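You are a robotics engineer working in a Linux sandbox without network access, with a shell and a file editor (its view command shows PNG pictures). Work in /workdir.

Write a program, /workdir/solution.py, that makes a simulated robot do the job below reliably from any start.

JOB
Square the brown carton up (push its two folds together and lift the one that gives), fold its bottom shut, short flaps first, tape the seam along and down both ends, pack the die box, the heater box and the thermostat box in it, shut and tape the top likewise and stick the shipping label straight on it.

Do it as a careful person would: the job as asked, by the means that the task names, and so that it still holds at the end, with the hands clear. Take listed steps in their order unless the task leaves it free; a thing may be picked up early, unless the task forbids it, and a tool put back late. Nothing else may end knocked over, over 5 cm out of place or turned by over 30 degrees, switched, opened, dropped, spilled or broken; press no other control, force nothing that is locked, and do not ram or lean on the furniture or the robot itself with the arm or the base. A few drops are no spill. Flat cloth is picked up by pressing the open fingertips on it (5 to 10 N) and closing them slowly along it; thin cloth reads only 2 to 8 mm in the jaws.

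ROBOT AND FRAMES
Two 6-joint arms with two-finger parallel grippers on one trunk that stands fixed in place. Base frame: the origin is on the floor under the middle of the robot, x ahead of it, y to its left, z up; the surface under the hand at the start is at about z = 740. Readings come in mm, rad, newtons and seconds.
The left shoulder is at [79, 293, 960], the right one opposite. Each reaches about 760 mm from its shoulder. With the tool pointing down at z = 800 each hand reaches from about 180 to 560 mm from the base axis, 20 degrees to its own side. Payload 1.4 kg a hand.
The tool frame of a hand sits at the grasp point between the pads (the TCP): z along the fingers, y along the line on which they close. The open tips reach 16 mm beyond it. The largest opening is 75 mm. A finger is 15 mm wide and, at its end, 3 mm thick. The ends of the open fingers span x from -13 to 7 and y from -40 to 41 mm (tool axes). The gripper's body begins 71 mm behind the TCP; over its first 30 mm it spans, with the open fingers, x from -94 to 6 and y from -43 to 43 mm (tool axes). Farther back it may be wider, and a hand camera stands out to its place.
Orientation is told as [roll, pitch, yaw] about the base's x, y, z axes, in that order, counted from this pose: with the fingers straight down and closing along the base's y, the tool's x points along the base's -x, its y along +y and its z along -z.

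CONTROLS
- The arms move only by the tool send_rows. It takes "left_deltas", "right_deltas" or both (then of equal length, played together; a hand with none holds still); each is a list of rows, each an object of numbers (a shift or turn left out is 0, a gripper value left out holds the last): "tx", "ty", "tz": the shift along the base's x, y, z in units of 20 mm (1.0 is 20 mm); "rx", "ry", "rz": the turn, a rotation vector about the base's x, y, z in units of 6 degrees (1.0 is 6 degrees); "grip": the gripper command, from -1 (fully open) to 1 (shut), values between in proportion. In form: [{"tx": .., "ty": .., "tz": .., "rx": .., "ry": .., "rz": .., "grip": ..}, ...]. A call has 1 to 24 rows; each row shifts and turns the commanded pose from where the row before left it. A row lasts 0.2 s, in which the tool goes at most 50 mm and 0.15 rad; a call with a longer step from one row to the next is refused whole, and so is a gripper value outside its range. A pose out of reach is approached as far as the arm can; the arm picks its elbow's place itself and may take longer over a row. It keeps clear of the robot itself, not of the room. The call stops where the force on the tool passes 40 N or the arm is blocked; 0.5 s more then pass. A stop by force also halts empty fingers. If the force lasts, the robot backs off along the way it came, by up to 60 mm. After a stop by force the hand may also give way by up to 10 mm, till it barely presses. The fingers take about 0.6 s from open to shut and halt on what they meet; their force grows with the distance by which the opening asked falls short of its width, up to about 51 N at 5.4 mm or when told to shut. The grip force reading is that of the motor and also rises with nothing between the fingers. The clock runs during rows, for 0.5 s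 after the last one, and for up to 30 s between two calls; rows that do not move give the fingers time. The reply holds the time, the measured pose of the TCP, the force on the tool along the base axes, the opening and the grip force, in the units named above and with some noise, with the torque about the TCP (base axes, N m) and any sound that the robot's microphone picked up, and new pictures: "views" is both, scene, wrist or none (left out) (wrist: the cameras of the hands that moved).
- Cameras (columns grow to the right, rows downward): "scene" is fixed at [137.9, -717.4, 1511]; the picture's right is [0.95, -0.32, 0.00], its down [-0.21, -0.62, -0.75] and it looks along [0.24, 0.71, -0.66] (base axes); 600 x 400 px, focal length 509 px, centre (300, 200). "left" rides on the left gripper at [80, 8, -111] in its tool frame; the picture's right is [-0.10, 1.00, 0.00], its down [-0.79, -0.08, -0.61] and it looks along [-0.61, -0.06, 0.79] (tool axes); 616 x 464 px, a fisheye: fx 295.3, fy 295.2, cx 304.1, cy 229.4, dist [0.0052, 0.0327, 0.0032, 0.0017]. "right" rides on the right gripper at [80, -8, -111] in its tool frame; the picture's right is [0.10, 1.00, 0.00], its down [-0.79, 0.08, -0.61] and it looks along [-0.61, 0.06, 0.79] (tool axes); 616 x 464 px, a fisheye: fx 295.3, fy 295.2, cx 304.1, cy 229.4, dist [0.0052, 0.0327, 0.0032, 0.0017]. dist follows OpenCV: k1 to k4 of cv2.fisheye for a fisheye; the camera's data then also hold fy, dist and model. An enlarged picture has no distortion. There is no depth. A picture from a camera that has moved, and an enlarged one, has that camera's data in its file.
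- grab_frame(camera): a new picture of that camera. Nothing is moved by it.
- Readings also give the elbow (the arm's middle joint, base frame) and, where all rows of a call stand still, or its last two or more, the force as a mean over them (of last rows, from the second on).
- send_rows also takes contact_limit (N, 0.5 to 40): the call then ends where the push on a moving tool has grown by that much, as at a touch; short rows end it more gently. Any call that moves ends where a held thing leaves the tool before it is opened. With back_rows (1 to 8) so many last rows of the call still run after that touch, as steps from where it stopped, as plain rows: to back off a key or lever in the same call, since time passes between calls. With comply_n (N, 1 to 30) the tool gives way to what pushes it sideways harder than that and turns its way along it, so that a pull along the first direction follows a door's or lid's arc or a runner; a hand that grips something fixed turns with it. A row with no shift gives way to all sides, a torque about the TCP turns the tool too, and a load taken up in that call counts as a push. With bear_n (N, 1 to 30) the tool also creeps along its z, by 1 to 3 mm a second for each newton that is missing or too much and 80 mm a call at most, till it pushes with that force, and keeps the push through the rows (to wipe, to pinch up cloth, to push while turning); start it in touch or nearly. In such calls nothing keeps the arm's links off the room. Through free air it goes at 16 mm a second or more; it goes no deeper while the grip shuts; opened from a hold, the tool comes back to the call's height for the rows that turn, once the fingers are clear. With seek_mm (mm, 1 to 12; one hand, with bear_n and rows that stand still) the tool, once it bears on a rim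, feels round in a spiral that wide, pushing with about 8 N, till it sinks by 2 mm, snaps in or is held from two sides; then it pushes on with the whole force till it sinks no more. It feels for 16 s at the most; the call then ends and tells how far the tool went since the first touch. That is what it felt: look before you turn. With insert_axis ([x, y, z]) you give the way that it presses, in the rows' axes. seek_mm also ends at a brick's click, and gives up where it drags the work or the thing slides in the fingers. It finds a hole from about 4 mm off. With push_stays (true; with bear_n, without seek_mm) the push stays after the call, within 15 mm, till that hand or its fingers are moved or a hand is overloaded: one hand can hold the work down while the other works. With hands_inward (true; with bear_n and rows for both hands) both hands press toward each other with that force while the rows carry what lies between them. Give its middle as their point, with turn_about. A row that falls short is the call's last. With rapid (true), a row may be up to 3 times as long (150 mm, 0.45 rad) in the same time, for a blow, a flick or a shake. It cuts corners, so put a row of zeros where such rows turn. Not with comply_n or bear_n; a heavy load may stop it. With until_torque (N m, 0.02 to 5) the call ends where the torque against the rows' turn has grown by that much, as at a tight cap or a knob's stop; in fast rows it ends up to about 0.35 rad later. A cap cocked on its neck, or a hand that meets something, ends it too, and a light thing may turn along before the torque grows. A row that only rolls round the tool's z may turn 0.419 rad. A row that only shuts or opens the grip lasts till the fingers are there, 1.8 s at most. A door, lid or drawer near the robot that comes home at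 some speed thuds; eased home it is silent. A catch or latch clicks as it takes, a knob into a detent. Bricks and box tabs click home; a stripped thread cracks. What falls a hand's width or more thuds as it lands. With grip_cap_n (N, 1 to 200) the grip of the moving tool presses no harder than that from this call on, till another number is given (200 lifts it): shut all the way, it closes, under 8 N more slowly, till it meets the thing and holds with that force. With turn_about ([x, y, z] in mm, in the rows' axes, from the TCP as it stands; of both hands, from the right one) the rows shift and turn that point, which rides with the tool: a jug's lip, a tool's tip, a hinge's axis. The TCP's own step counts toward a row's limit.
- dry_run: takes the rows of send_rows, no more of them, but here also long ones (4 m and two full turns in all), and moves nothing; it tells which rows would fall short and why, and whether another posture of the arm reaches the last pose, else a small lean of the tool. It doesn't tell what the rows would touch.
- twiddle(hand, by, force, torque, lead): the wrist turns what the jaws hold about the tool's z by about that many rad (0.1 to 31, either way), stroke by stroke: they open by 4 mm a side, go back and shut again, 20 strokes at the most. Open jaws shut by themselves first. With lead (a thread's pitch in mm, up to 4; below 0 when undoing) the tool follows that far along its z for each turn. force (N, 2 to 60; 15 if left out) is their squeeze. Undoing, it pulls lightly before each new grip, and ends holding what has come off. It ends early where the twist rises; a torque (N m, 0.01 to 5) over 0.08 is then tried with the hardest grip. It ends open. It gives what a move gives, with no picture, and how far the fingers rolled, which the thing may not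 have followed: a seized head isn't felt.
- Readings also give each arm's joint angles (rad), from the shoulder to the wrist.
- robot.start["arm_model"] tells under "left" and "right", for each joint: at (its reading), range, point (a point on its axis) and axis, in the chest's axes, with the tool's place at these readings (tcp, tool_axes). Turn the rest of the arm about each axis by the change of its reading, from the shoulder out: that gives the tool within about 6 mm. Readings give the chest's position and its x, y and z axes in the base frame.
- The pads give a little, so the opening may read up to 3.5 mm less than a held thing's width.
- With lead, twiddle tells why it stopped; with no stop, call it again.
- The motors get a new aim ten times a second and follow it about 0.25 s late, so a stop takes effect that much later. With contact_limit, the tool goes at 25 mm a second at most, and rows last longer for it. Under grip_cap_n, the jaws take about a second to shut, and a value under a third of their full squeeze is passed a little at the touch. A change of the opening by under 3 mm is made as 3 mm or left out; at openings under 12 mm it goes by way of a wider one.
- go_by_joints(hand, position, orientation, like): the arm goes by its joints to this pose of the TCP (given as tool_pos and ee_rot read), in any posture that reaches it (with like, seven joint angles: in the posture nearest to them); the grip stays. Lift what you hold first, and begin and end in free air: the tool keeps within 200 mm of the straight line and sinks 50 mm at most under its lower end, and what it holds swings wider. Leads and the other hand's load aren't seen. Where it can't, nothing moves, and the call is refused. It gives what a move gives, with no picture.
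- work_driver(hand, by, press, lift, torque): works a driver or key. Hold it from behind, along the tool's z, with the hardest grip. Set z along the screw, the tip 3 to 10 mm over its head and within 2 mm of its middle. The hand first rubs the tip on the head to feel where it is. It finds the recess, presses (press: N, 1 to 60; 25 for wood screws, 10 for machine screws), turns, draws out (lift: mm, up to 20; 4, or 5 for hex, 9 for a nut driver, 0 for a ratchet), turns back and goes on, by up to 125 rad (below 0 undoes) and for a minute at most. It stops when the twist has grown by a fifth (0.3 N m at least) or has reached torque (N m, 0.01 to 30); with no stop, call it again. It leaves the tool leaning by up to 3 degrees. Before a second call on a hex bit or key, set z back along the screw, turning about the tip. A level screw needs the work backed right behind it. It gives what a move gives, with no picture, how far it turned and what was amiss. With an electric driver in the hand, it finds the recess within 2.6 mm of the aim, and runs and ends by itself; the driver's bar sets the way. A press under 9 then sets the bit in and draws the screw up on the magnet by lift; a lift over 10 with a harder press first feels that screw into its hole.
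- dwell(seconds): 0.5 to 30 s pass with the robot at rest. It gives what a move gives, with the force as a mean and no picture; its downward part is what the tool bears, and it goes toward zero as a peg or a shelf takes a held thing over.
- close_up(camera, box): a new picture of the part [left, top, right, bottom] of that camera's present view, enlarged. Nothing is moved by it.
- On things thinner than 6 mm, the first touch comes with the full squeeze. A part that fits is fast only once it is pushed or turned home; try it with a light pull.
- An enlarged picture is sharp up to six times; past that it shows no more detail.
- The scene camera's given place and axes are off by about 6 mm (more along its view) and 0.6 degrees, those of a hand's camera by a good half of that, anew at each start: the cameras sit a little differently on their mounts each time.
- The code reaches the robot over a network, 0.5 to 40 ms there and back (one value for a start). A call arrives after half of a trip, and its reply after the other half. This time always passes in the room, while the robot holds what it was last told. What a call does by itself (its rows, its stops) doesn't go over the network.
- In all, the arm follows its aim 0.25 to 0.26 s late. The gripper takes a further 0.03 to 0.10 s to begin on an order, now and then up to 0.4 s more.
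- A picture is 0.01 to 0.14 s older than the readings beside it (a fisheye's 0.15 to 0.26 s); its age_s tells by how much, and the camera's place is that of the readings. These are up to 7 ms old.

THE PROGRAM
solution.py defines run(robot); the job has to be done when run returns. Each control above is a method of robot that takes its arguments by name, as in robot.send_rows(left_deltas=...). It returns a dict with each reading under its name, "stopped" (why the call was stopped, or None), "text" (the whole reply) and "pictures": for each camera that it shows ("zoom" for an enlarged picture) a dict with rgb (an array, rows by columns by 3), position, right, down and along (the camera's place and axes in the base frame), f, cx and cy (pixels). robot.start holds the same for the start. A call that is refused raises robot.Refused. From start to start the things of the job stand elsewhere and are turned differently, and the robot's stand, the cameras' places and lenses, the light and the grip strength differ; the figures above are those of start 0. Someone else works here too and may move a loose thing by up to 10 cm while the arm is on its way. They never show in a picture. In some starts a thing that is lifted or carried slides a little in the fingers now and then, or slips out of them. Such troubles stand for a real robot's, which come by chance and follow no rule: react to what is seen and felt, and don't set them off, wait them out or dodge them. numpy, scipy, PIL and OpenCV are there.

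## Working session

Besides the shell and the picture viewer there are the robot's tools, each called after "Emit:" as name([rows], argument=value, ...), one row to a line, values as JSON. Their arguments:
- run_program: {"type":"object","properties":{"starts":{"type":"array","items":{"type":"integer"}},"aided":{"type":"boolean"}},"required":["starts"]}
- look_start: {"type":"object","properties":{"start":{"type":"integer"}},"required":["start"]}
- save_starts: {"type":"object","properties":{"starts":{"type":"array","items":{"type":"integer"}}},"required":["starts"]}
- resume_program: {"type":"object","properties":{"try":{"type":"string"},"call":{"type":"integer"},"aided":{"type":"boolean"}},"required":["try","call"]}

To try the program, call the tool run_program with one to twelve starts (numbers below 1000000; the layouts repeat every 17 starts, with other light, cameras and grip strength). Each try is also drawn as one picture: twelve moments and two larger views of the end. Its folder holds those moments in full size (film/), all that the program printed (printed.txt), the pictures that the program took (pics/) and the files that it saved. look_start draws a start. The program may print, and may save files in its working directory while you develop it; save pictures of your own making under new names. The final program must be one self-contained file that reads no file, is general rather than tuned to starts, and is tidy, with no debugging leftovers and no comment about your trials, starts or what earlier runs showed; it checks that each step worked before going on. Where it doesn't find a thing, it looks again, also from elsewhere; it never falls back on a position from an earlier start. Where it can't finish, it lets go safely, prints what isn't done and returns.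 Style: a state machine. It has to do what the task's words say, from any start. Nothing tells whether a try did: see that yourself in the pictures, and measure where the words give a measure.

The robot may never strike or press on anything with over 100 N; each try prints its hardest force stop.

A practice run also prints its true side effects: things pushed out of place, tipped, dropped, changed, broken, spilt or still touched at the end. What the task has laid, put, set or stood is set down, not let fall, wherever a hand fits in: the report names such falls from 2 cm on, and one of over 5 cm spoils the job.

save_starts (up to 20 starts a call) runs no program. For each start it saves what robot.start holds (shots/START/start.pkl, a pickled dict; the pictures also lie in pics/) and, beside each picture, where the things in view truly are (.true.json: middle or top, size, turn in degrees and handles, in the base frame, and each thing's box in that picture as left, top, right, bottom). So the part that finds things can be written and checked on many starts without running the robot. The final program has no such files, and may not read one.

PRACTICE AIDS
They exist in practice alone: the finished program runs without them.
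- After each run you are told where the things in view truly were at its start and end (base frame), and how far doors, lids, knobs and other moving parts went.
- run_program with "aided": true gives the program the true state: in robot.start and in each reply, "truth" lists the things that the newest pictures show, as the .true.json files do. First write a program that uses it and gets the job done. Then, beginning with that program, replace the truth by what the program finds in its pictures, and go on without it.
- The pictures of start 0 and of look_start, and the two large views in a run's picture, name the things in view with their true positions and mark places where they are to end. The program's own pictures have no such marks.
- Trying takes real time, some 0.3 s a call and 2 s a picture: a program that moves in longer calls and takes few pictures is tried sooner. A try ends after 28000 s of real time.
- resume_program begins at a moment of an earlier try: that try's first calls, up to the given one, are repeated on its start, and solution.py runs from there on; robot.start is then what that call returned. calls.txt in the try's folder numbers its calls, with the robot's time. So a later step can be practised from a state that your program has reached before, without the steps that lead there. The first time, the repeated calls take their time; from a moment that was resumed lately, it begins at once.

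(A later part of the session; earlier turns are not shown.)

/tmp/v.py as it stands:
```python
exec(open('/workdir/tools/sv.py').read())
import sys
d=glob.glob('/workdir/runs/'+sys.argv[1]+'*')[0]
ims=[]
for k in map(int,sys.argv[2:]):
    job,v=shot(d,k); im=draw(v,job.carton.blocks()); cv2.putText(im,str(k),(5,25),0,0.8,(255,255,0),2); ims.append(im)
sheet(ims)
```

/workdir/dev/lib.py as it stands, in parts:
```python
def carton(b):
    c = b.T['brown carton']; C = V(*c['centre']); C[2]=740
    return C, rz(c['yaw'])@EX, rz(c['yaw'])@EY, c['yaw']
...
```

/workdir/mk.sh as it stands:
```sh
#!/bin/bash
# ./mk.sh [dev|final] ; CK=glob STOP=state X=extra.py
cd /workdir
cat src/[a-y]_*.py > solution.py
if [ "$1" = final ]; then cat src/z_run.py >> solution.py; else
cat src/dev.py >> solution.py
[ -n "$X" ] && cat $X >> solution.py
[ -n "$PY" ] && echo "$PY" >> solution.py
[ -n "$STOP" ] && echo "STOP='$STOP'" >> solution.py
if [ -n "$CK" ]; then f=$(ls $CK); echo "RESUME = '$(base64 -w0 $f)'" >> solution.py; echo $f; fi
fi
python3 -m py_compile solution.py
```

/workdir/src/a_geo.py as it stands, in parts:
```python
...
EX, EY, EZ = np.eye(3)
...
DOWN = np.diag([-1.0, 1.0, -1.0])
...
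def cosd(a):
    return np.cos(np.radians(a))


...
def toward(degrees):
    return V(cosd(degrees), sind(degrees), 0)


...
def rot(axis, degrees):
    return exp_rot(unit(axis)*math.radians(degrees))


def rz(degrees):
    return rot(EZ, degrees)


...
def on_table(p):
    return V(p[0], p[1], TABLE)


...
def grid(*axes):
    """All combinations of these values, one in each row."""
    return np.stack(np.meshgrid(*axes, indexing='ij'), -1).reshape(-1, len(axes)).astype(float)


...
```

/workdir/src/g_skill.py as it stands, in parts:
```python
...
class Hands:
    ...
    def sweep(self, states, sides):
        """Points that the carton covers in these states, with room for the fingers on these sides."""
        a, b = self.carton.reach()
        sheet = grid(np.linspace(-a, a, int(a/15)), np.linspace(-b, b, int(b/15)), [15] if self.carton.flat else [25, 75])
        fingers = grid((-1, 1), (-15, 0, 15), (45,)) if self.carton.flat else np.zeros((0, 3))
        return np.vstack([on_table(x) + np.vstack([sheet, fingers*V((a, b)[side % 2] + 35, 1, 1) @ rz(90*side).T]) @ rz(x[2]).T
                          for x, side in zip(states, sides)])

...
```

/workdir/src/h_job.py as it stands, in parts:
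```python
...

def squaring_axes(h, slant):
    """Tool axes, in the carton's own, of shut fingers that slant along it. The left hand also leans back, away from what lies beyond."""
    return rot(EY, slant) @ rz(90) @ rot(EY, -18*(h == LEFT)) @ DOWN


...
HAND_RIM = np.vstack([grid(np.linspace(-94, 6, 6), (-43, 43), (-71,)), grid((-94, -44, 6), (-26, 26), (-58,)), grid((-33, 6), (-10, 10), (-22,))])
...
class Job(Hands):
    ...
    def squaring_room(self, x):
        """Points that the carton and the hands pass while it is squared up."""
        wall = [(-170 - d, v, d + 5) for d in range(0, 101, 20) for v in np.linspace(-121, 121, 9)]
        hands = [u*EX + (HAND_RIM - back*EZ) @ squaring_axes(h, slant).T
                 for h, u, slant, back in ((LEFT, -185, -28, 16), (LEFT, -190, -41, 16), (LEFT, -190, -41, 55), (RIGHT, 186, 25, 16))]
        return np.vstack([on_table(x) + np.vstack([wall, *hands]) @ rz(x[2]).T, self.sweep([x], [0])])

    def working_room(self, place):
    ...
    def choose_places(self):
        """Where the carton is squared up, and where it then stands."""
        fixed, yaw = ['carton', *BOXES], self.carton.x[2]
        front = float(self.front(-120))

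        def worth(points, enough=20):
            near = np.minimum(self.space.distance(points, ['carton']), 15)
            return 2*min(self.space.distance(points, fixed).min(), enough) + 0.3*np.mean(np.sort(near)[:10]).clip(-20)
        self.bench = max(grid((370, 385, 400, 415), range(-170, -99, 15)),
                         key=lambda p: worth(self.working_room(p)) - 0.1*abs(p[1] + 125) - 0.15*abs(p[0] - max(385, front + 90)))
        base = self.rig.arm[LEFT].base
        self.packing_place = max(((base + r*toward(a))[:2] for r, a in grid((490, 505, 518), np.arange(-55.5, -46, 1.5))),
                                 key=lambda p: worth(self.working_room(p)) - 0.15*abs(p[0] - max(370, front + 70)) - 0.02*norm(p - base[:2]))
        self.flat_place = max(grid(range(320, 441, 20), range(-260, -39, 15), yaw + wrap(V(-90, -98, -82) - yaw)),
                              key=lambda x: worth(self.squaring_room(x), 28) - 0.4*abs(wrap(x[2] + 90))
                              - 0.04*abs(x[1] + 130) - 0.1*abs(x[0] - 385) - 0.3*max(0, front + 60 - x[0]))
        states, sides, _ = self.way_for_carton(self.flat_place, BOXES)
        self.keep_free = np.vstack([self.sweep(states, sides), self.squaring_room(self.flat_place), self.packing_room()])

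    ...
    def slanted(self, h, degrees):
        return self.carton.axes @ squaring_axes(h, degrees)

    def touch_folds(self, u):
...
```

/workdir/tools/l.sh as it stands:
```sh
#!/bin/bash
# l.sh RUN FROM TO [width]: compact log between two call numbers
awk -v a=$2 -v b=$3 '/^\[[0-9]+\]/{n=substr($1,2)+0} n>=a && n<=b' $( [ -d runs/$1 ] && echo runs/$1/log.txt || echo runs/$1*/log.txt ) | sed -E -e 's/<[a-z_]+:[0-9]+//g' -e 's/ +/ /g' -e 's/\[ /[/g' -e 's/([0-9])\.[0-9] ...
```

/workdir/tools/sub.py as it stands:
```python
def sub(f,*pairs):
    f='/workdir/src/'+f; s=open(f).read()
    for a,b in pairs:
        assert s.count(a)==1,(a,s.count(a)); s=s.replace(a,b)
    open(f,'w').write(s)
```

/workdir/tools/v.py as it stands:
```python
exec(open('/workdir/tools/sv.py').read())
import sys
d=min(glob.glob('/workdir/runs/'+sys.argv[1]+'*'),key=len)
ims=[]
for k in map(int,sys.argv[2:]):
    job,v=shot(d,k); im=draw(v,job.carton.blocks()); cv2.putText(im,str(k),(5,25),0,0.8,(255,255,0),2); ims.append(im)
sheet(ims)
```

```bash
cd /workdir && cat src/g_skill.py; cat /tmp/x.py; cat src/dev.py
```

```text
# ---------------------------------------------------------------- the hands' skills

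class Grip:
    """How a thing is held: the TCP and the tool's axes in the thing's own axes, the width between the jaws, and its drawbacks."""

    def __init__(self, at, R, width, opening, squeeze, cost=0.0):
        self.at, self.R, self.width, self.opening, self.squeeze, self.cost = at, R, width, opening, squeeze, cost

    def goal(self, x, up=0.0, back=0.0, **how):
        R = rz(x[2]) @ self.R
        return Goal(on_table(x) + rz(x[2]) @ self.at + up*EZ - back*R[:, 2], R, point=TCP, **how)

    def moved(self, shift, turn=np.eye(3)):
        return Grip(shift + turn @ self.at, turn @ self.R, self.width, self.opening, self.squeeze, self.cost)


class Hands:
    """What the hands can do."""
    SIDES = {LEFT: 0, RIGHT: 180}
    CLAMP_RANGE = -138, -42

    def __init__(self, rig):
        self.rig, self.space = rig, Space(rig)
        self.sight = Sight(rig, self.space)
        self.things, self.carton = self.sight.things, self.sight.things['carton']
        self.held, self.packed, self.tries = {}, [], 1

    def stand_aside(self, *hands):
        self.space.make_way(self.sight.wide.eye, self.carton.corners(), hands, 270)

    def lean(self, h, slants, spots, later=(), twists=(0, -25, 25)):
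        """Axes in which shut fingers best reach these spots (a place and the heading of the push), as for a push along x.

        At the later spots the carton has come along."""
        options = grid(slants, range(-30, 55, 10), twists, (1, -1))
        R = np.array([frame(V(tand(slant), side*tand(pitch), -1), y=-side*EX) @ rz(twist) for slant, pitch, twist, side in options])
        rate = np.min([self.space.rate(h, at, rz(a) @ R, gap=0, tips=False, **{how: ['carton']})
                       for how, places in (('touching', spots), ('without', later)) for at, a in places], 0)
        best = np.argmax(np.minimum(rate, 22) - np.abs(options[:, :3] - V(slants[0], 10, 0)) @ V(0.15, 0.05, 0.08))
        expect(rate[best] > -5*self.tries, f'no room for the {h} hand')
        return R[best]

    def press(self, h, normal, force, point=TIP):
        """Presses on a face that is about where the hand is meant to be; returns how much farther on it is."""
        start = self.rig.wanted(h, point)[0]
        for _ in range(4):
            self.rig.move(**{h: Goal(push=force*normal, point=point)})
            at = self.rig.wanted(h, point)[0]
            beyond = (self.rig.where(h, point) - at) @ normal
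            self.rig.move(**{h: Goal(at + beyond*normal, push=force*normal, point=point)}, speed=60)
            if abs(beyond) < 3:
                break
        return (self.rig.where(h, point) - start) @ normal

    def clamp(self, path, half, hover, squeeze, planted=None, stride=9):
        """Takes the carton between the shut fingers of both hands and carries it along a path of middles and headings.

        The flat one is first pushed up to a planted hand, so that the tips on the table get under its thin edge. The hold is
        checked after each stride of the path."""
        rig, (first, a), (last, b) = self.rig, path[0], path[-1]
        stops = [(first, a), (first + hover*EZ, a), *path[1:], (last + hover*EZ, b)]
        R, offset, wide = {}, dict.fromkeys(HANDS, np.zeros(3)), 11 if planted else 20

        def facing(h, c):
            return self.SIDES[h] - 90 + 0.6*(c + 90)
        for h, side in self.SIDES.items():
            spots = [(middle - (half + wide - 4)*toward(c + side), facing(h, c)) for middle, c in stops]
            R[h] = self.lean(h, (12, 20, 4) if planted else (32, 40, 48, 22), spots[:2], spots[2:])

        def goals(middle, c, out, force=None, lift=0, down=0):
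            return {h: Goal(middle + offset[h] - (half + out)*toward(c + side), rz(facing(h, c)) @ R[h], 0,
                            None if force is None else force*toward(c + side) + (lift - down*(h == planted))*EZ)
                    for h, side in self.SIDES.items()}

        def go(*steps, **how):
            rig.move(**{h: [goals(*step)[h] for step in steps] for h in HANDS}, **how)

        def check(c):
            span = (rig.where(RIGHT) - rig.where(LEFT)) @ toward(c)
            expect(-25 < span - 2*half < 15, "the carton isn't between the fingers")
        self.space.approach(**goals(first + hover*EZ, a, wide + 6))
        self.sight.recheck('carton', *HANDS)
        go((first + 25*bool(planted)*EZ, a, wide), settle=3)
        if planted:
            go((first - 6*EZ, a, wide, 0), speed=60)
            offset = {h: (rig.where(h) - first + 0.25*rig.force(h))*EZ + 1.5*(1 - 2*(h == planted))*EZ for h in HANDS}
            back = toward(a + self.SIDES[planted])
            go((first, a, wide, 0, 0, 6), (first - (wide + 4)*back, a, -4, 0, 0, 6), speed=30)
            go((first - wide*back, a, 0, squeeze, 0, 6), speed=30)
        else:
            go((first, a, wide, 0), (first, a, -4, 0), (first, a, 0, squeeze/2), speed=40)
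        steps = [(middle, c, 0, squeeze, 0.7*len(self.packed)) for middle, c in path] + [(last, b, 0, 0)]
        for k in range(0, len(steps), stride):
            c = steps[max(0, k - 1)][1]
            check(c)
            for h in HANDS:
                rig.steer(h, [toward(c), EZ][:1 + bool(planted)])
            go(*steps[k:k + stride], speed=70, turn=20)
        go((last + 3*EZ, b, wide, 0), speed=60)
        go((last + hover*EZ, b, wide + 6))

    def quarter_turns(self, yaw, turn):
        """Splits a turn of the carton into clampings: for each the side that is taken (0 to 3) and the share of the turn done."""
        steps, done = [], 0.0
        while not steps or abs(turn - done) > 2:
            headings = wrap(yaw + done + 90*np.arange(4) + 90) - 90
            gains = np.clip(headings + turn - done, *self.CLAMP_RANGE) - headings
            usable = (headings >= self.CLAMP_RANGE[0] - 3) & (headings <= self.CLAMP_RANGE[1] + 3)
            side = int(np.argmin(np.abs(turn - done - gains) + 1000*~usable + 3*(np.arange(4) % 2)))
            done += gains[side]
            steps.append((side, min(1.0, done/turn) if abs(turn) > 2 else 1.0))
        return steps[:-1] + [(steps[-1][0], 1.0)]

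    def sweep(self, states, sides):
        """Points that the carton covers in these states, with room for the fingers on these sides."""
        a, b = self.carton.reach()
        sheet = grid(np.linspace(-a, a, int(a/15)), np.linspace(-b, b, int(b/15)), [15] if self.carton.flat else [25, 75])
        fingers = grid((-1, 1), (-15, 0, 15), (45,)) if self.carton.flat else np.zeros((0, 3))
        return np.vstack([on_table(x) + np.vstack([sheet, fingers*V((a, b)[side % 2] + 35, 1, 1) @ rz(90*side).T]) @ rz(x[2]).T
                          for x, side in zip(states, sides)])

    def way_for_carton(self, target, loose=()):
        """The clearest way to a place and heading: its states, the side that is clamped at each, and the least room on it."""
        start = self.carton.x[:3]
        steps = self.quarter_turns(start[2], target[2] - start[2])
        shares = np.concatenate([np.linspace(a, b, 6) for a, (_, b) in zip([0] + [share for _, share in steps], steps)])
        sides = np.repeat([side for side, _ in steps], 6)
        ways = []
        for bulge in grid((0, -25, 25, -50), (0, -25, 25, -50, 50), (0,)):
            states = start + shares[:, None]*(target - start) + np.sin(math.pi*shares)[:, None]*bulge
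            room = np.array([self.space.distance(self.sweep([x], [side]), ['carton', *loose]).min() for x, side in zip(states, sides)])
            ways.append((np.minimum(room, 20).mean() + min(room[1:].min(), 15) - 0.04*norm(bulge), states, room[1:].min()))
            if ways[-1][0] >= 35:
                break
        _, states, room = max(ways, key=lambda way: way[0])
        return states, sides, room

    def shift_carton(self, target, slack=V(15, 15, 5)):
        """Slides the carton to a place and heading; where it has stayed behind the soft arms, they then aim farther."""
        carton, last = self.carton, False
        for attempt in range(7):
            self.sight.locate('carton')
            miss = target - carton.x[:3]
            if (np.abs(miss) < slack*max(1, attempt/3)).all():
                return
            states, sides, _ = self.way_for_carton(target + last*0.7*np.clip(miss, -12, 12))
            last = len(sides) == 6
            height = TABLE if carton.flat else carton.middle()[2] + 18
            path = [(V(x, y, height), wrap(yaw + 90*sides[0])) for x, y, yaw in states[:6]]
            lifted = [(middle + (11 if carton.flat else 4)*EZ, a) for middle, a in path]
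            how = (70, 5 if sides[0] % 2 else 8, RIGHT if sides[0] == 2 else LEFT) if carton.flat else (90, 6)
            self.clamp([path[0], *lifted, path[-1]], carton.reach()[sides[0] % 2] + carton.flat, *how)
            carton.x[:3] = states[5]
        raise Trouble("the carton doesn't go where it should")

    def turn_carton(self, degrees, place=None):
        """Slides the standing carton to its place, with either end toward this heading."""
        yaw = self.carton.x[2]
        self.shift_carton(V(*(self.bench if place is None else place), yaw + wrap(degrees - yaw, 180)))

    def roll_carton(self, before, height, place, form, *others):
        """Rolls the carton a quarter turn away from the robot, into another form, and sets it down at a place.

        It is lifted by a point on its ends, so far before its middle and at this height, and swings round by its own weight.
        While both ends are open it would shear if it hung free, so then an edge stays on the table."""
        carton = self.carton
        carton.x[2] = a = wrap(carton.x[2] + 90, 180) - 90
        ahead, lying = toward(a + 90), carton.form.lying
        at = carton.place - before*ahead + height*EZ + lying*(height - 72)/tand(carton.x[3])*toward(a)
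        beyond = before + (74 if not lying else 52 if carton.form.lower_shut else 121)
        clear, short, early = (18, 10, 0) if form.lower_shut else (8, 24, 25)
        end = on_table(place) + (height - early - (74 if lying else 121))*ahead + (beyond - 1)*EZ
        top = end*FLAT + (TABLE + math.hypot(beyond, height) + clear)*EZ - short*ahead
        path = [(at + s*(top - at), a) for s in np.linspace(0, 1, 4)] + [(top + s*(end - top) + lift*EZ, a) for s, lift in ((0.5, 0), (1, 0), (1, -1))]
        carton.forms = [carton.form, form, *others]
        try:
            self.clamp(path, 104, 100, 5, stride=4)
            carton.x[:2], carton.form = place, form
        finally:
            carton.x[3], carton.doubt[3] = 90 if form.lower_shut else carton.x[3], 3 if form.lower_shut else 12
            self.lose_sight((carton.x[:2] + place)/2, (220, 300, 176))

    def lose_sight(self, place, size):
        """Till the carton is seen again, the arms keep out of all the room that it may take up."""
        self.space.things['carton'] = bulk(V(*place[:2], self.carton.x[2]), size)

    def fold(self, flap, path, rest, remedy=None):
        """One hand pushes a flap in about its crease, while the other keeps the carton from sliding; it springs back to rest.

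        The path gives the fingertips' way inward and upward from the crease, and the slope and strength of their push."""
        rig, carton = self.rig, self.carton
        if carton.form.flaps[flap]:
            carton.forms = []
            return
        crease, inward = carton.crease(flap)
        h, a = (LEFT if inward[1] < 0 else RIGHT), heading(inward)
        across = (carton.LONG, carton.SHORT)[flap > 1] + carton.CARD

        def spot(d, z):
            return crease + d*inward + z*EZ
        before, carton.form = carton.form, carton.form.folded(120, flap)
        try:
            pusher = rz(a) @ self.lean(h, (22, 30, 14), [(spot(*step[:2]), a) for step in [(-25, 90), *path]])
        finally:
            carton.form = before
        backstop = rz(a + 180) @ self.lean(OTHER[h], (25, 33, 17), [(spot(across + d, z), a + 180) for d, z in ((25, 90), (4, -16))])

        def go(*steps, **how):
            rig.move(**{h: [Goal(spot(d, z), pusher, 0, push) for (d, z, push), _ in steps],
                        OTHER[h]: [Goal(spot(across + d, z), backstop, 0, push) for _, (d, z, push) in steps]}, **how)
        self.space.approach(**{h: Goal(spot(-25, 90), pusher, 0), OTHER[h]: Goal(spot(across + 25, 90), backstop, 0)})
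        self.sight.recheck('carton', *HANDS)
        crease = carton.crease(flap)[0]
        go(((-22, 57, None), (20, -16, None)), settle=3)
        carton.forms = [before.folded(angle, flap) for angle in (0, rest)]
        steps = [((d, z, force*(cosd(slope)*inward - sind(slope)*EZ)), (4, -16, -0.7*force*cosd(slope)*inward)) for d, z, slope, force in path]
        go(((-12, 57, TOUCH), (4, -16, TOUCH)), *steps[:-3], speed=60)
        expect((rig.lag(OTHER[h]) - rig.lag(h)) @ inward < 27, "the flap doesn't give", remedy)
        go(*steps[-3:], speed=60, hold=10*(flap > 1))
        expect(norm(rig.lag(h)) < 20, "the flap doesn't go down", remedy)
        go(((50, 22, TOUCH), (10, -16, TOUCH)), ((35, 55, TOUCH), (25, -10, TOUCH)), speed=80)
        go(((25, 90, None), (25, 90, None)))
        carton.form, carton.forms = carton.forms[1], []

    def rate_grips(self, h, name, grips, x):
        """How well a thing in this state can be taken with each grip."""
        at, R = (np.array([getattr(grip, part) for grip in grips]) for part in ('at', 'R'))
        at, R, gaps = on_table(x) + at @ rz(x[2]).T, rz(x[2]) @ R, np.array([grip.opening for grip in grips])
        rate = np.zeros(len(grips))
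        for gap in set(gaps):
            k = gaps == gap
            rate[k] = np.min([self.space.rate(h, at[k] - back*R[k, :, 2], R[k], TCP, gap=gap, without=[name]) for back in (0, 35, 70)], 0)
        return rate

    def grasp(self, h, name, grip):
        rig, arm, thing = self.rig, self.rig.arm[h], self.things[name]
        self.space.approach(**{h: grip.goal(thing.x, back=70, gap=grip.opening)})
        self.sight.recheck(name, h)
        rig.move(**{h: grip.goal(thing.x, back=30)}, settle=2)
        rig.move(**{h: grip.goal(thing.x, push=TOUCH)}, speed=80)
        expect(norm(rig.lag(h, TCP)) < 9, f"the hand doesn't get down to the {name}")
        rig.move(**{h: Goal(gap=0, push=TOUCH)}, hold=7, cap=grip.squeeze)
        if not -6 < rig.gap(h) - grip.width < 4 + 20*abs(grip.R[2, 1]):
            rig.move(**{h: Goal(gap=grip.opening, push=TOUCH)}, hold=3, cap=200)
            raise Trouble(f"the {name} isn't in the fingers")
        off = grip.R.T @ (thing.axes.T @ (rig.where(h, TCP) - thing.place) - grip.at)
        grip = grip.moved(grip.R @ (off*V(1, 0, 1)))
        balls = thing.balls()
        arm.held = np.column_stack([(balls[:, :3] - grip.at) @ grip.R, balls[:, 3]])
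        arm.load = thing.weight, arm.held[:, :3].mean(0)
        self.held[h] = name, grip
        del self.space.things[name]

    def take(self, h, name, grip):
        self.grasp(h, name, grip)
        self.rig.move(**{h: self.held[h][1].goal(self.things[name].x, up=25)}, speed=100)

    def feel_grip(self, h):
        name, grip = self.held[h]
        expect(self.rig.gap(h) > grip.width - 8, f'the {name} has slipped out of the fingers')
        return name, grip

    def check_grip(self, h, form, *cameras):
        """Looks how a held thing sits in the fingers by now."""
        name, grip = self.feel_grip(h)
        tcp, R = self.rig.pose(h)
        axes = R @ grip.R.T
        seen = self.sight.check_hold(h, form, tcp - axes @ grip.at, axes, (5, 1.5, 5, 0.7, 5, 0.7), *cameras)
        if seen is not None:
            origin, axes = seen
            self.held[h] = name, Grip(axes.T @ (tcp - origin), axes.T @ R, grip.width, grip.opening, grip.squeeze)

    def lower(self, h, goals):
        """Takes what a hand holds down through these goals, till it bears on something; returns how far above the last it is."""
        rig = self.rig
        free = rig.force(h)[2]
        for k, goal in enumerate(goals + goals[-1:]*3):
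            if k >= len(goals):
                if rig.lag(h, TCP)[2] < 4:
                    break
                rig.steer(h, [EX, EY], TCP, 0.8)
            rig.move(**{h: goal}, speed=50)
            if rig.force(h)[2] - free > 9 and rig.lag(h, TCP)[2] > 3:
                break
        self.feel_grip(h)
        return (rig.where(h, TCP) - goals[-1].at)[2]

    def let_go(self, h, gap):
        name, _ = self.held.pop(h)
        arm = self.rig.arm[h]
        arm.held, arm.load = np.zeros((0, 4)), None
        self.rig.move(**{h: Goal(gap=gap, push=TOUCH)}, hold=3, cap=200)
        return name

    def put(self, h, x):
        """Sets what a hand holds down on the table."""
        grip = self.held[h][1]
        self.space.approach(**{h: grip.goal(x, up=28)})
        self.rig.move(**{h: grip.goal(x, up=20)}, settle=3)
        self.lower(h, [grip.goal(x, up=up, push=TOUCH) for up in (8, -2)])
        self.leave(h, x)

    def leave(self, h, x):
        name, grip = self.held[h]
        self.things[name].x, self.space.things[name] = x, self.things[name]
        self.let_go(h, grip.opening)
        self.rig.move(**{h: grip.goal(x, back=70)})

    def back_off(self):
        """Takes both hands off whatever they touch; what they have lost is noted as lying about."""
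        for h, (name, grip) in list(self.held.items()):
            if self.rig.gap(h) < grip.width - 8:
                self.space.things[self.let_go(h, grip.opening)] = self.things[name]
                self.things[name].forms = box_forms(name) if name in BOXES else []
        goals = {}
        for h in HANDS:
            at, R = self.rig.where(h), self.rig.wanted(h)[1]
            away = unit((at - self.carton.place)*FLAT)
            ways = np.array([at + far*unit(way) for far in (100, 70, 35, 10) for way in (-R[:, 2], EZ - R[:, 2], EZ, EZ + away)])
            q, margin = self.rig.arm[h].solve(ways - R @ TIP, np.array([R]*len(ways)))
            worth = np.minimum(np.minimum(margin, self.space.room({h: q})), 15) - 0.7*np.arange(len(ways))
            goals[h] = [Goal(at, push=TOUCH), Goal(ways[np.argmax(worth)])]
        self.rig.move(**goals, speed=100)
        self.rig.realign()


def overbend(self, anchor, hinge, u):
    rig, corner = self.rig, hinge + 140*(cosd(100)*u + sind(100)*EZ) + 3*(EZ - u)
    def over(at, slant, beyond=20):
        return Goal(at + rot(cross(EZ, u), slant - 17) @ (2*u - beyond*EZ), self.slanted(RIGHT, slant) @ rot(EY, 0.6*slant - 12), push=TOUCH)
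    def snap():
        self.sight.take('right'); log('   REL', ((rig.where(RIGHT)-hinge)@u).round(), (rig.where(RIGHT)-hinge)[2].round(), ((rig.where(LEFT)-hinge)@u).round())
    snap()
    for g in [over(corner, 20, 8), over(corner, 0, 14), over(corner - 4*EZ, -25)]:
        rig.move(right=g, speed=40); snap()
    rig.move(left=[Goal(anchor + 12*(EZ - u), push=TOUCH), Goal(anchor + 110*EZ - 90*u), Goal(anchor + 170*EZ - 200*u)], speed=100); snap()
    for a in (105, 120, 132, 141):
        rig.move(right=over(corner - 144*EZ + 140*(cosd(a)*u + sind(a)*EZ), -25), speed=60); snap()
    rig.call('dwell', seconds=20)
    rig.move(right=[over(corner - 144*EZ + 144*(cosd(a)*u + sind(a)*EZ), -25) for a in (135, 120, 105, 90, 75)], speed=60)
    rig.move(right=Goal(corner + 70*u + 41*EZ))
Job.overbend=overbend
np.set_printoptions(precision=1, suppress=True, linewidth=200)
import pickle, base64, time, zlib, io, traceback, collections
NAMES={'tape gun':'red tape gun','label feeder':'shipping label'}
import sys; DEV0=sys._getframe().f_lineno
MAXT=3; RESUME=None; STOP='end'; LOG=[]
def log(*a):
    LOG.append(' '.join(str(x) for x in a)); open('log.txt','w').write('\n'.join(LOG)+'\n')
def caller(skip=()):
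    return '<'.join(f'{f.name}:{f.lineno}' for f in traceback.extract_stack()[:-2][::-1] if f.name not in ('go','move','<lambda>','call','send','run','travel','approach','glances','step','logged','both','<listcomp>')+skip and f.lineno<DEV0 and 'solution' in f.filename)[:44]
class DevRig(Rig):
    def __init__(s, robot):
        s.T = {}; s.newest = {}; s.n = 0; s.pics=3
        s.note(robot.start); Rig.__init__(s, robot)
    def note(s, r):
        if r.get('truth') and r.get('pictures'):
            s.newest = {t['name'].replace('brown carton ', ''): t for t in r['truth']}; s.T.update(s.newest)
    def call(s, name, **kw):
        s.n += 1
        r = Rig.call(s, name, **kw); s.note(r)
        for h in HANDS:
            if h+'_deltas' in kw and len(kw[h+'_deltas'])<24:
                p,R=s.reading(h); d=s.sent[h][0]-p
                if norm(d)>50: open('off.txt','a').write(f"{s.n} {h} {caller().split('<')[0]} {norm(d):.0f} {np.degrees(norm(log_rot(s.sent[h][1]@R.T))):.0f} {norm(s.force(h)):.1f} {int(f'({h} hand): the arm was blocked' in r['text'])}\n")
        extra = [l for l in r['text'].split('\n') if l and not l.startswith(('left_','right_','clock','chest','left joints','right joints','truth','stops so far'))]
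        if extra and name=='send_rows': log(f'[{s.n}] TEXT', extra)
        if r.get('pictures'): log(f'[{s.n}] pic#{SHOT[0]+1}', kw.get('camera'), s.truth())
        return r
    def truth(s):
        o=[]
        for n,t in s.newest.items():
            if n=='brown carton': o.append(f"C{t['centre']}y{t['yaw']:.0f}t{t['tilt']}".replace('.0','').replace(' ',''))
            elif 'now' in t and (abs(t['now'])>2) and n not in ('back wall','right wall'): o.append(''.join(w[0] if w!='back' else 'k' for w in n.split()[:2])+f"={t['now']:.0f}")
        return ' '.join(sorted(o))
    def realign(s):
        if s.adrift: log('   REALIGN',s.adrift)
        Rig.realign(s)
    def move(s, **kw):
        try: Rig.move(s, **kw)
        finally:
            o = f"[{s.n}] t{s.now['clock']:.0f} {caller()}"+(f' MARGIN{s.margin:.0f}' if s.margin<2 else '')
            for h in HANDS:
                if kw.get(h):
                    g=kw[h][-1] if isinstance(kw[h],list) else kw[h]
                    p, R = s.pose(h); pc, Rc = s.wanted(h,g.point)
                    o += f" | {h[0]} {s.where(h,g.point).round()} e{s.where(h,g.point)-pc} r{np.degrees(norm(log_rot(R@Rc.T))):.0f} F{V(*s.now[h+'_contact_force']).round()} g{s.gap(h):.0f}"
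            snap=SNAP and any(k in o for k in SNAP)
            log(o.replace('. ',' ').replace('.]',']').replace('  ',' ').replace('  ',' '))
            if snap and sys.exc_info()[0] is None: JOB[0].sight.take(SNAPCAM,JOB[0].carton.place+CORNERS*V(150,150,130)+130*EZ)
SNAP=(); SNAPCAM='scene'
def true_state(T,name,thing):
    if name=='carton':
        if 'left wall' in T and 'right wall' in T:
            a,b=V(*T['left wall']['centre']),V(*T['right wall']['centre']); return V(*((a+b)/2)[:2],heading(b-a))
        if 'back wall' in T and 'brown carton' in T:
            a,b=V(*T['back wall']['centre']),V(*T['brown carton']['centre']); return V(*((a+b)/2)[:2],T['brown carton']['yaw'])
    elif NAMES.get(name,name) in T:
        k=T[NAMES.get(name,name)]; return V(*k['centre'][:2],k['yaw'])
JOB=[None]; SHOT=[0]
def dump(name,*what):
    job=JOB[0]; step=job.__dict__.pop('step',None); f=io.BytesIO(); Pk(f).dump((job,*what)); open(name,'wb').write(zlib.compress(f.getvalue()))
    if step: job.step=step
class DevSight(Sight):
    def view(s,camera,picture,*a,**k):
        if JOB[0]: SHOT[0]+=1; dump(f'sv_{SHOT[0]:03d}.pkl',camera,k)
        return Sight0.view(s,camera,picture,*a,**k)
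    def err(s,name):
        t=s.things[name]; y=true_state(s.rig.newest,name,t)
        return f'{name} x={t.x.round()} err='+('?' if y is None else f'{V(*(t.x[:2]-y[:2]),wrap(t.x[2]-y[2],t.period))}')
    def seek(s,name,*a,**k):
        d=Sight0.seek(s,name,*a,**k); log('   LOCATE' if d else '   NOTFOUND',s.err(name)); return d
    def measure(s,view,thing):
        r=Sight0.measure(s,view,thing); t=s.rig.newest.get('shipping label'); log('   MEASURE',thing.x,r,LASTFIT[0],t and (t['centre'],t['yaw'],t['tilt'])); return r
    def recheck(s,name,*a,**k):
        try: return Sight0.recheck(s,name,*a,**k)
        finally: log('   RECHECK',s.err(name),LASTFIT[0])
    def check_hold(s,h,form,origin,axes,*a):
        r=Sight0.check_hold(s,h,form,origin,axes,*a); R=s.rig.pose(h)[1]
        n=JOB[0].held[h][0] if h in JOB[0].held else 'label'; t=s.rig.newest.get(NAMES.get(n,n)); c=V(0,0,29) if 'gun' in n else form[0].centre
        log('   HOLD',n,r and f'{R.T@(r[0]-origin)}{R.T@np.degrees(log_rot(r[1]@axes.T))}',LASTFIT[0],t and f"true y{t['yaw']} t{t['tilt']}"+''.join(f" | {o+a@c-V(*t['centre'])} y{heading(a[:,0]):.0f} t{np.degrees(np.arccos(a[2,2])):.0f}" for o,a in [(origin,axes)]+[r]*bool(r))); return r
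    def shows(s,*a):
        r=Sight0.shows(s,*a); log('   SHOWS',round(r,2)); r<0.9 and log('TROUBLE shows'); return r
LASTFIT=['']; Fit0=Fit
class Fit(Fit0):
    def __init__(f,*a,**k):
        Fit0.__init__(f,*a,**k); LASTFIT[0]=f'm{f.match:.2f} s{f.sight:.2f} n{f.matched:.0f}'
Sight0=Sight; Sight=DevSight
class Pk(pickle.Pickler):
    def persistent_id(s,o):
        if isinstance(o,type) and globals().get(o.__name__) is o and (o is Form or o.__module__==Pk.__module__): return o.__name__
        if o is ROBOT: return 'ROBOT'
        if o is Block.RING: return 'RING'
        if o is CORNERS: return 'CORNERS'
        if isinstance(o,np.ndarray) and o.size>20000: return 'NONE'
class Up(pickle.Unpickler):
    def persistent_load(s,n): return Block.RING if n=='RING' else None if n=='NONE' else globals()[n]
def patch(job): pass
def run(robot):
    global ROBOT; ROBOT=robot
    if RESUME:
        job,state=Up(io.BytesIO(zlib.decompress(base64.b64decode(RESUME)))).load()
        job.sight.wide.grey=np.zeros((400,600)); [a.__dict__.setdefault('restraint',1.0) for a in job.rig.arm.values()]; patch(job)
    else:
        job=Job(DevRig(robot)); state='survey'
    step=job.step; JOB[0]=job
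    def logged(state):
        dump(f'ck_{job.rig.n:04d}_{state}.pkl',state)
        log(f'=== {state} call {job.rig.n} t{job.rig.now["clock"]:.0f}')
        if state==STOP or sum(l.startswith('TROUBLE') for l in LOG)>=MAXT: return 'end'
        try: return step(state)
        except Trouble as why:
            log('TROUBLE',why,[f'{f.name}:{f.lineno}' for f in traceback.extract_tb(why.__traceback__)][2:]); raise
    job.step=logged
    try: job.run(state)
    finally: print(f'calls {job.rig.n} t {job.rig.now["clock"]:.0f}')
```

```bash
cd /workdir && cat > /tmp/e.py <<'EOF'
exec(open('tools/sub.py').read())
sub('h_job.py',
('''def squaring_axes(h, slant):
    """Tool axes, in the carton's own, of shut fingers that slant along it. The left hand also leans back, away from what lies beyond."""
    return rot(EY, slant) @ rz(90) @ rot(EY, -18*(h == LEFT)) @ DOWN
''','''def squaring_axes(x, h, slant):
    """Tool axes of shut fingers that slant along the flat carton. The left hand leans back from what lies beyond, as far as the trunk lets it."""
    pitch = (h == LEFT)*np.clip((x[0] - 185*cosd(x[2]) - 325)/2, 0, 18)
    return rz(x[2]) @ rot(EY, slant) @ rz(90) @ rot(EY, -pitch) @ DOWN
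'''),
('''        hands = [u*EX + (HAND_RIM - back*EZ) @ squaring_axes(h, slant).T
''','''        hands = [u*toward(x[2]) + (HAND_RIM - back*EZ) @ squaring_axes(x, h, slant).T
'''),
('''        return np.vstack([on_table(x) + np.vstack([wall, *hands]) @ rz(x[2]).T, self.sweep([x], [0])])
''','''        return np.vstack([on_table(x) + np.vstack([wall @ rz(x[2]).T, *hands]), self.sweep([x], [0])])
'''),
('''                              - 0.04*abs(x[1] + 130) - 0.1*abs(x[0] - 385) - 0.3*max(0, front + 60 - x[0]))
''','''                              - 0.04*abs(x[1] + 130) - 0.1*abs(x[0] - 385) - 0.3*max(0, front + 60 - x[0])
                              - 2*max(0, 325 + 185*abs(cosd(x[2])) - x[0]))
'''),
('''grid(range(320, 441, 20), range(-260''','''grid(range(325, 441, 15), range(-260'''),
('''        return self.carton.axes @ squaring_axes(h, degrees)
''','''        return squaring_axes(self.carton.x, h, degrees)
'''))
EOF
python3 /tmp/e.py && X=/tmp/x.py CK='runs/089_start16/ck_0059_make_room*' STOP=stand_up ./mk.sh
```

```text
runs/089_start16/ck_0059_make_room.pkl
```

Emit:
resume_program(try="089_start16", call=59, aided=true)

```text
start 16: the program ran to its end; ended at 213 s after 67 calls; force stops 0; side effects: none; picture: runs/092_start16/film.png
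truly, at the start (base frame, mm): brown carton middle [350.0, -191.0, 742.0], turned -90.0 degrees; die box middle [265.0, 36.0, 760.0], turned 179.0 degrees; brown carton inside top [306.0, -191.0, 813.0], turned -90.0 degrees; heater box middle [318.0, 165.0, 758.0], turned -80.0 degrees; thermostat box middle [375.0, -19.0, 759.0], turned -168.0 degrees; shipping label middle [455.0, 161.0, 815.0], turned -82.0 degrees; brown carton left bottom flap middle [268.0, -161.0, 748.0], turned to 0.0 degrees (shut 90.0, open 0.0); brown carton left wall middle [350.0, -161.0, 748.0], turned to 2.0 degrees (shut 90.0, open 0.0); brown carton front bottom flap middle [264.0, -191.0, 742.0], turned to 0.0 degrees (shut 90.0, open 0.0); label feeder middle [480.0, 165.0, 777.0], turned -82.0 degrees; brown carton left top flap middle [433.0, -160.0, 748.0], turned to 0.0 degrees (shut 90.0, open 0.0); brown carton front top flap middle [437.0, -190.0, 742.0], turned to 0.0 degrees (shut 90.0, open 0.0); brown carton back bottom flap middle [265.0, -331.0, 751.0], turned to 0.0 degrees (shut 90.0, open 0.0); brown carton back wall middle [351.0, -331.0, 751.0], turned to 178.0 degrees (shut 90.0, open 0.0); brown carton right bottom flap middle [269.0, -361.0, 744.0], turned to -0.0 degrees (shut 90.0, open 0.0); brown carton right wall middle [351.0, -361.0, 744.0], turned to 2.0 degrees (shut 90.0, open 0.0)
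truly, at the end (base frame, mm): brown carton middle [381.0, -151.0, 742.0], turned -89.0 degrees; die box middle [408.0, 299.0, 760.0], turned -180.0 degrees; brown carton inside top [337.0, -152.0, 813.0], turned -89.0 degrees; heater box middle [318.0, 165.0, 758.0], turned -80.0 degrees; thermostat box middle [263.0, 300.0, 759.0], turned 120.0 degrees; shipping label middle [455.0, 161.0, 815.0], turned -82.0 degrees; brown carton back wall middle [381.0, -160.0, 885.0], turned to 93.9 degrees (shut 90.0, open 0.0); brown carton right wall middle [383.0, -257.0, 813.0], turned to 86.1 degrees (shut 90.0, open 0.0); brown carton back bottom flap middle [295.0, -162.0, 885.0], turned to 0.0 degrees (shut 90.0, open 0.0); brown carton right bottom flap middle [301.0, -259.0, 813.0], turned to -0.0 degrees (shut 90.0, open 0.0); brown carton back top flap middle [468.0, -158.0, 885.0], turned to 0.0 degrees (shut 90.0, open 0.0); brown carton right top flap middle [466.0, -255.0, 813.0], turned to -0.0 degrees (shut 90.0, open 0.0); label feeder middle [480.0, 165.0, 777.0], turned -82.0 degrees; brown carton front bottom flap middle [295.0, -153.0, 742.0], turned to 0.2 degrees (shut 90.0, open 0.0); brown carton left wall middle [379.0, -54.0, 814.0], turned to 86.1 degrees (shut 90.0, open 0.0); brown carton front top flap middle [467.0, -149.0, 742.0], turned to 0.0 degrees (shut 90.0, open 0.0)
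truly, parts that move: brown carton left bottom flap turns from 90 (shut) to 0 (open) degrees: 0 at the start, 0 to 0 on the way, 0 at the end; brown carton left wall turns from 90 (shut) to 0 (open) degrees: 2 at the start, 2 to 135 on the way, 86.1 at the end; brown carton front bottom flap turns from 90 (shut) to 0 (open) degrees: 0 at the start, 0 to 0.2 on the way, 0.2 at the end; brown carton left top flap turns from 90 (shut) to 0 (open) degrees: 0 at the start, 0 to 0 on the way, 0 at the end; brown carton front top flap turns from 90 (shut) to 0 (open) degrees: 0 at the start, 0 to 0 on the way, 0 at the end; brown carton back bottom flap turns from 90 (shut) to 0 (open) degrees: 0 at the start, 0 to 0 on the way, 0 at the end; brown carton back wall turns from 90 (shut) to 0 (open) degrees: 178 at the start, 45 to 178 on the way, 93.9 at the end; brown carton right bottom flap turns from 90 (shut) to 0 (open) degrees: -0 at the start, -0 to -0 on the way, -0 at the end
Not done: square the carton up, fold the bottom shut, tape the bottom, pack the boxes, shut the top, tape the top, stick the label on straight, put the tape gun back
calls 126 t 213
```

```bash
cd /workdir && tools/l.sh 092 95 126 | cut -c1-200
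```

```text
[95] t158 lift_fold:1882 | l [363 -36 745] e[-2 0 1] r1 F[0 4 4] g0 | r [377 -374 750] e[2 1 0] r1 F[-2 -6 1] g0
[96] t159 lift_fold:1882 | l [363 -37 746] e[-2 -2 3] r1 F[1 11 5] g0 | r [376 -371 751] e[0 4 0] r1 F[-3 -13 0] g0
[97] t160 lift_fold:1886 | l [363 -37 747] e[-2 -2 3] r1 F[0 11 4] g0 | r [376 -370 766] e[1 4 0] r1 F[1 -15 1] g0
[98] t161 lift_fold:1886 | l [364 -37 747] e[-2 -2 3] r1 F[0 11 3] g0 | r [376 -366 784] e[1 4 1] r1 F[0 -14 0] g0
[99] t162 lift_fold:1886 | l [363 -36 746] e[-2 0 3 ] r1 F[-1 6 3] g0 | r [376 -358 809] e[1 4 3] r1 F[1 -11 1] g0
[100] t163 lift_fold:1890 | l [364 -32 744] e[-1 2 1] r1 F[1 -1 3] g0 | r [376 -359 809] e[1 3 4] r1 F[0 -5 -1] g0
[101] t165 lift_fold:1890 | l [364 -32 744] e[-1 2 0] r1 F[1 0 4] g0 | r [378 -352 831] e[3 -9 -4] r2 F[0 -5 -1] g0
[102] t166 lift_fold:1890 | l [364 -32 744] e[-1 3 0] r1 F[2 0 4] g0 | r [375 -322 857] e[0 -6 -3] r1 F[2 -5 0] g0
[103] t168 lift_fold:1890 | l [364 -31 744] e[-1 3 0] r1 F[2 0 2] g0 | r [375 -287 876] e[1 -3 -1] r1 F[3 -5 1] g0
[104] t169 lift_fold:1890 | l [364 -31 744] e[-1 3 0] r1 F[1 -1 3] g0 | r [374 -247 886] e[0 0 0] r0 F[3 -4 1] g0
[105] t171 lift_fold:1890 | l [363 -30 742] e[-2 4 -1] r1 F[0 2 11] g0 | r [375 -210 885] e[1 1 1 ] r0 F[3 -2 2] g0
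[106] pic#8 right C[376,-135,743]y-88t1 lw=102
 REL -26 139 -205
[107] t173 square_up:1816 | r [375 -209 884] e[2 0 4] r1 F[-1 -1 0] g0
[108] pic#9 right C[377,-135,743]y-87t1 lw=102
 REL -26 138 -205
[109] t174 square_up:1816 | r [375 -211 884] e[2 3 9] r1 F[0 0 6] g0
[110] pic#10 right C[376,-135,743]y-87t1 lw=102
 REL -25 138 -205
[111] t176 square_up:1816 | r [376 -231 886] e[2 -7 16] r4 F[-3 0 11] g0
[112] pic#11 right C[376,-135,743]y-87t1 lw=93
 REL -5 140 -205
[113] t180 square_up:1816 | l [363 167 915] e[0 0 0] r1 F[0 0 -2] g0
[114] pic#12 right C[377,-135,742]y-87t0 lw=91
 REL -1 140 -403
[115] t182 square_up:1816 | r [375 -200 881] e[2 -12 16] r5 F[-4 -3 8] g0
[116] pic#13 right C[377,-135,742]y-87t0 lw=106
 REL -36 135 -403
[117] t184 square_up:1816 | r [375 -157 861] e[2 -3 10] r2 F[-2 -1 4] g0
[118] pic#14 right C[378,-135,742]y-87t0 lw=127
 REL -79 115 -403
[119] t185 square_up:1816 | r [374 -141 848] e[2 -12 14] r4 F[-3 -3 5] g0
[120] pic#15 right C[379,-138,742]y-87t0 lw=135
 REL -94 102 -403
[121] t187 square_up:1816 | r [380 -135 847] e[7 -20 29] r8 F[-5 -5 12] g0
[122] pic#16 right C[385,-133,742]y-86t0 lw=135
 REL -101 101 -403
[124] t212 square_up:1816 | r [380 -265 887] e[6 -4 18] r3 F[0 1 9] g0
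[125] t213 square_up:1816 | r [375 -278 930] e[1 0 1] r1 F[0 1 -2] g0
=== square_up call 125 t213
[126] pic#17 scene C[381,-151,742]y-89t0 lw=86
 LOCATE carton x=[376 -158 -89 85 0 0 0 0] err=[-4 -2 0]
=== stand_up call 126 t213
```

```bash
cd /workdir && python3 tools/v.py 092 8 9 10 11 12 13 14 15 && python3 -c "
from PIL import Image
im=Image.open('/tmp/m.png'); print(im.size)"
```

```text
(1560, 1038)
```

View /tmp/m.png

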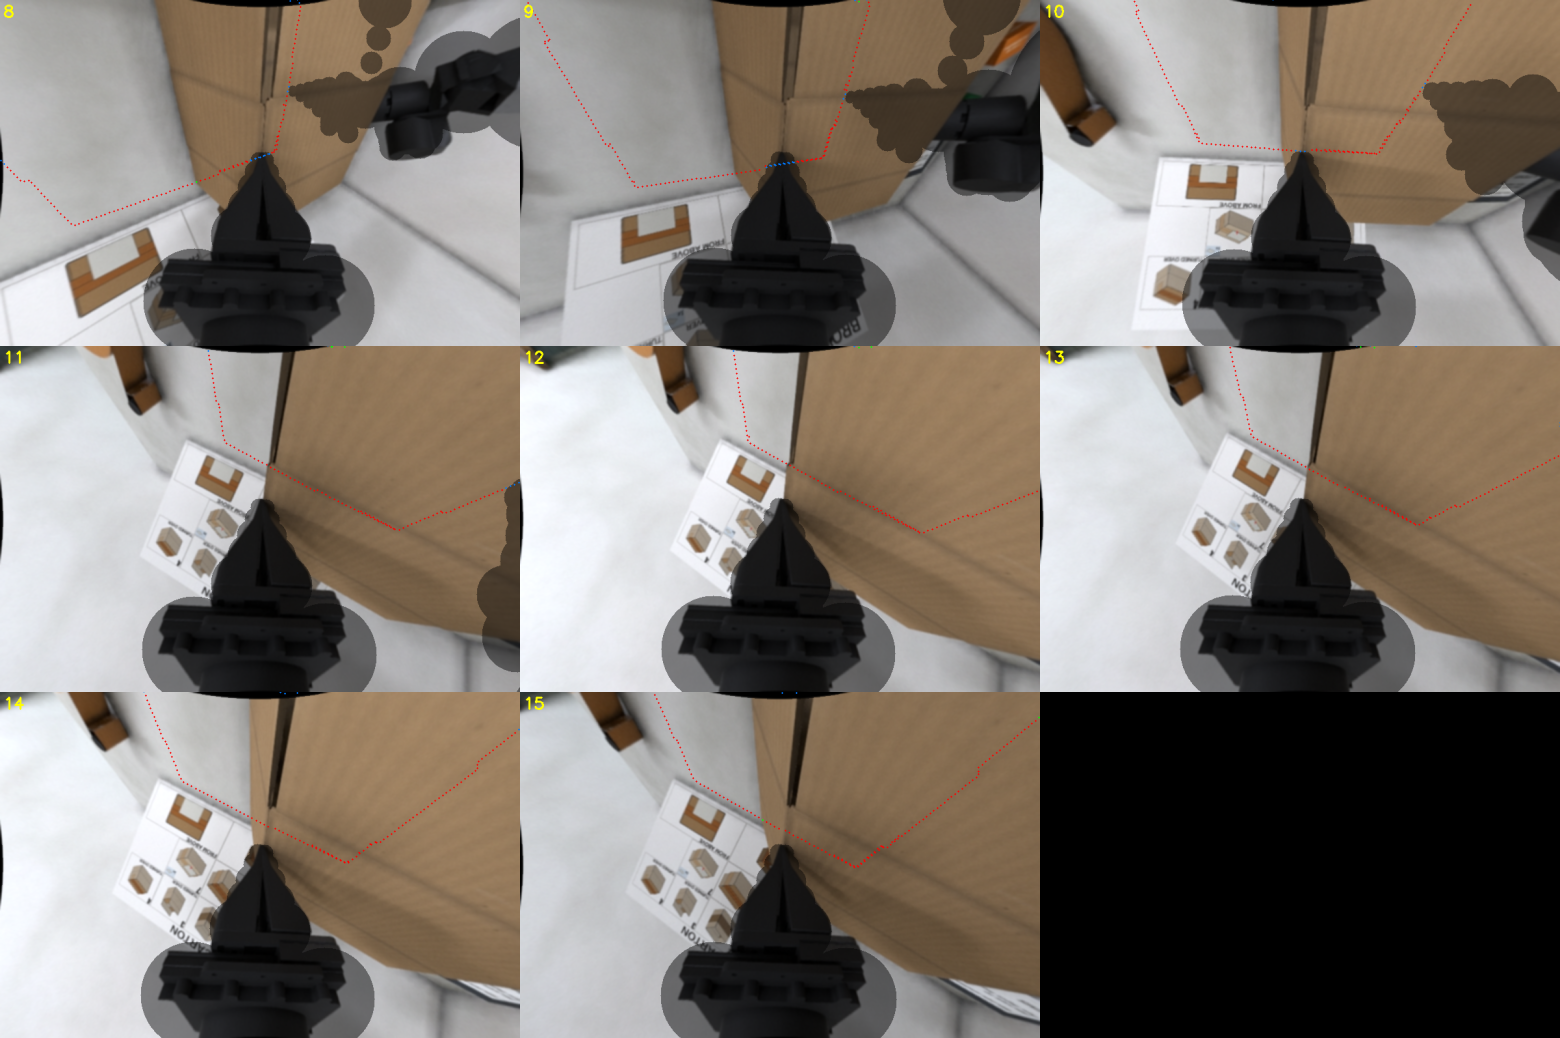

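```bash
cd /workdir && for d in runs/07[0-9]_* runs/08[0-9]_*; do grep -B2 -A0 -E "overbend:[0-9]+.* \| l " $d/log.txt 2>/dev/null | head -3 | sed -E 's/<[a-z_]+:[0-9]+//g; s/ +/ /g; s/([0-9])\.[0-9]+/\1/g; s/\. / /g; s/\.\]/]/g' | awk -v d=${d#runs/} 'NR==1{i=index($0,"| r"); a=substr($0,i+3)} NR==2{i=index($0,"| r"); print d, a, substr($0,i+3)}' ; done | sed 's/ g0//g' | cut -c1-130 | tail -32
```

```text
076_start0  [ 345 -162 885] e[2 0 1] r1 F[ 3 -2 -0]  [ 349 -173 886] e[ 6 1 16] r3 F[-4 -1 12]
076_start11  [ 382 -152 884] e[ 0 -0 1] r0 F[ 3 -2 1]  [ 383 -170 885] e[ 1 -5 16] r3 F[-4 -1 10]
076_start2  [ 385 -121 886] e[2 0 1] r1 F[ 1 -2 1]  [ 388 -130 887] e[ 5 3 16 ] r3 F[-3 0 9]
078_start1  [ 403 -130 885] e[-1 -0 3] r0 F[ 2 -2 1]  [ 406 -145 886] e[ 1 -2 18] r2 F[-2 -1 8]
078_start11  [ 380 -148 884] e[1 0 3] r1 F[ 3 -2 1]  [ 382 -166 884] e[ 3 -5 18] r3 F[-3 -1 10]
078_start2  [ 382 -121 886] e[ 0 -0 2] r0 F[ 1 -2 1]  [ 387 -130 887] e[ 5 2 17] r3 F[-2 0 9]
080_start0  [ 348 -160 885] e[1 0 0 ] r1 F[ 2 -2 0]  [ 351 -175 886] e[ 4 -2 16] r3 F[-4 -0 12]
080_start10  [ 385 -164 885] e[-0 -0 1] r1 F[ 3 -2 2]  [ 388 -180 887] e[ 2 -4 18] r3 F[-3 -0 11]
080_start12  [ 382 -139 886] e[0 0 2 ] r1 F[ 2 -2 1]  [ 388 -146 887] e[ 6 5 17] r3 F[-3 -1 9]
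080_start2  [ 381 -120 886] e[0 0 2 ] r1 F[ 1 -2 0]  [ 386 -129 887] e[ 5 3 16] r3 F[-3 -0 8]
083_start12  [ 370 -135 885] e[-1 -0 0] r0 F[ 2 -2 1]  [ 376 -147 887] e[ 4 -1 17] r3 F[-3 0 11]
083_start2  [ 387 -120 888] e[ 3 -0 3] r1 F[-0 -2 0]  [ 387 -130 887] e[ 3 1 17] r2 F[-3 -0 9]
083_start6  [ 404 -122 884] e[ 3 -0 0] r1 F[-3 -2 2]  [ 409 -126 888] e[ 8 7 18] r3 F[-3 0 10]
083_start8  [ 394 -121 884] e[ 2 -2 2] r1 F[ 1 -2 2]  [ 396 -130 885] e[ 3 0 18] r3 F[-2 -0 8]
084_start3  [ 360 -159 885] e[ 2 -0 4 ] r1 F[ 3 -2 1]  [ 364 -174 887] e[ 5 -3 20] r3 F[-4 -1 13]
084_start4  [ 362 -177 884] e[ 0 -0 0] r0 F[ 2 -2 1]  [ 359 -199 888] e[ -1 -10 18] r3 F[-1 -0 10]
084_start5  [ 374 -146 885] e[-3 0 0] r1 F[ 2 -3 2]  [ 379 -160 888] e[ 1 -1 17] r3 F[-5 0 13]
084_start9  [ 348 -219 885] e[1 0 2 ] r1 F[ 2 -2 0]  [ 353 -232 885] e[ 7 -1 16] r3 F[-4 1 13]
085_start13  [ 402 -126 886] e[ 2 -0 1] r1 F[ 1 -3 2]  [ 405 -132 888] e[ 5 4 17] r3 F[-2 -1 10]
085_start14  [ 380 -130 883] e[2 0 2] r1 F[ 3 -2 1]  [ 383 -143 886] e[ 4 -0 19] r3 F[-4 -1 11]
085_start15  [ 379 -144 885] e[3 1 2] r1 F[ 2 -1 1]  [ 382 -161 887] e[ 6 -3 19] r4 F[-2 -0 10]
085_start16  [ 381 -209 885] e[ 2 -0 1] r0 F[ 3 -2 -0]  [ 381 -227 886] e[ 2 -7 16] r3 F[-2 0 10]
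089_start15  [ 361 -130 885] e[1 2 3 ] r1 F[ 3 -1 0]  [ 364 -150 888] e[ 3 -7 20] r4 F[-3 -2 12]
089_start16  [ 362 -212 885] e[1 0 1] r1 F[ 4 -2 1]  [ 365 -232 888] e[ 1 -7 18] r2 F[-1 -1 4]
089_start6  [398 -38 884] e[-1 2 3] r1 F[-3 -3 3]  [403 -52 890] e[ 4 0 23] r3 F[-3 -2 7]
089_start9  [ 369 -227 887] e[ 3 -8 20 ] r3 F[-1 -1 7] 02] TEXT ['stopped in row 6 (left hand): the force on the tool passed its l
```

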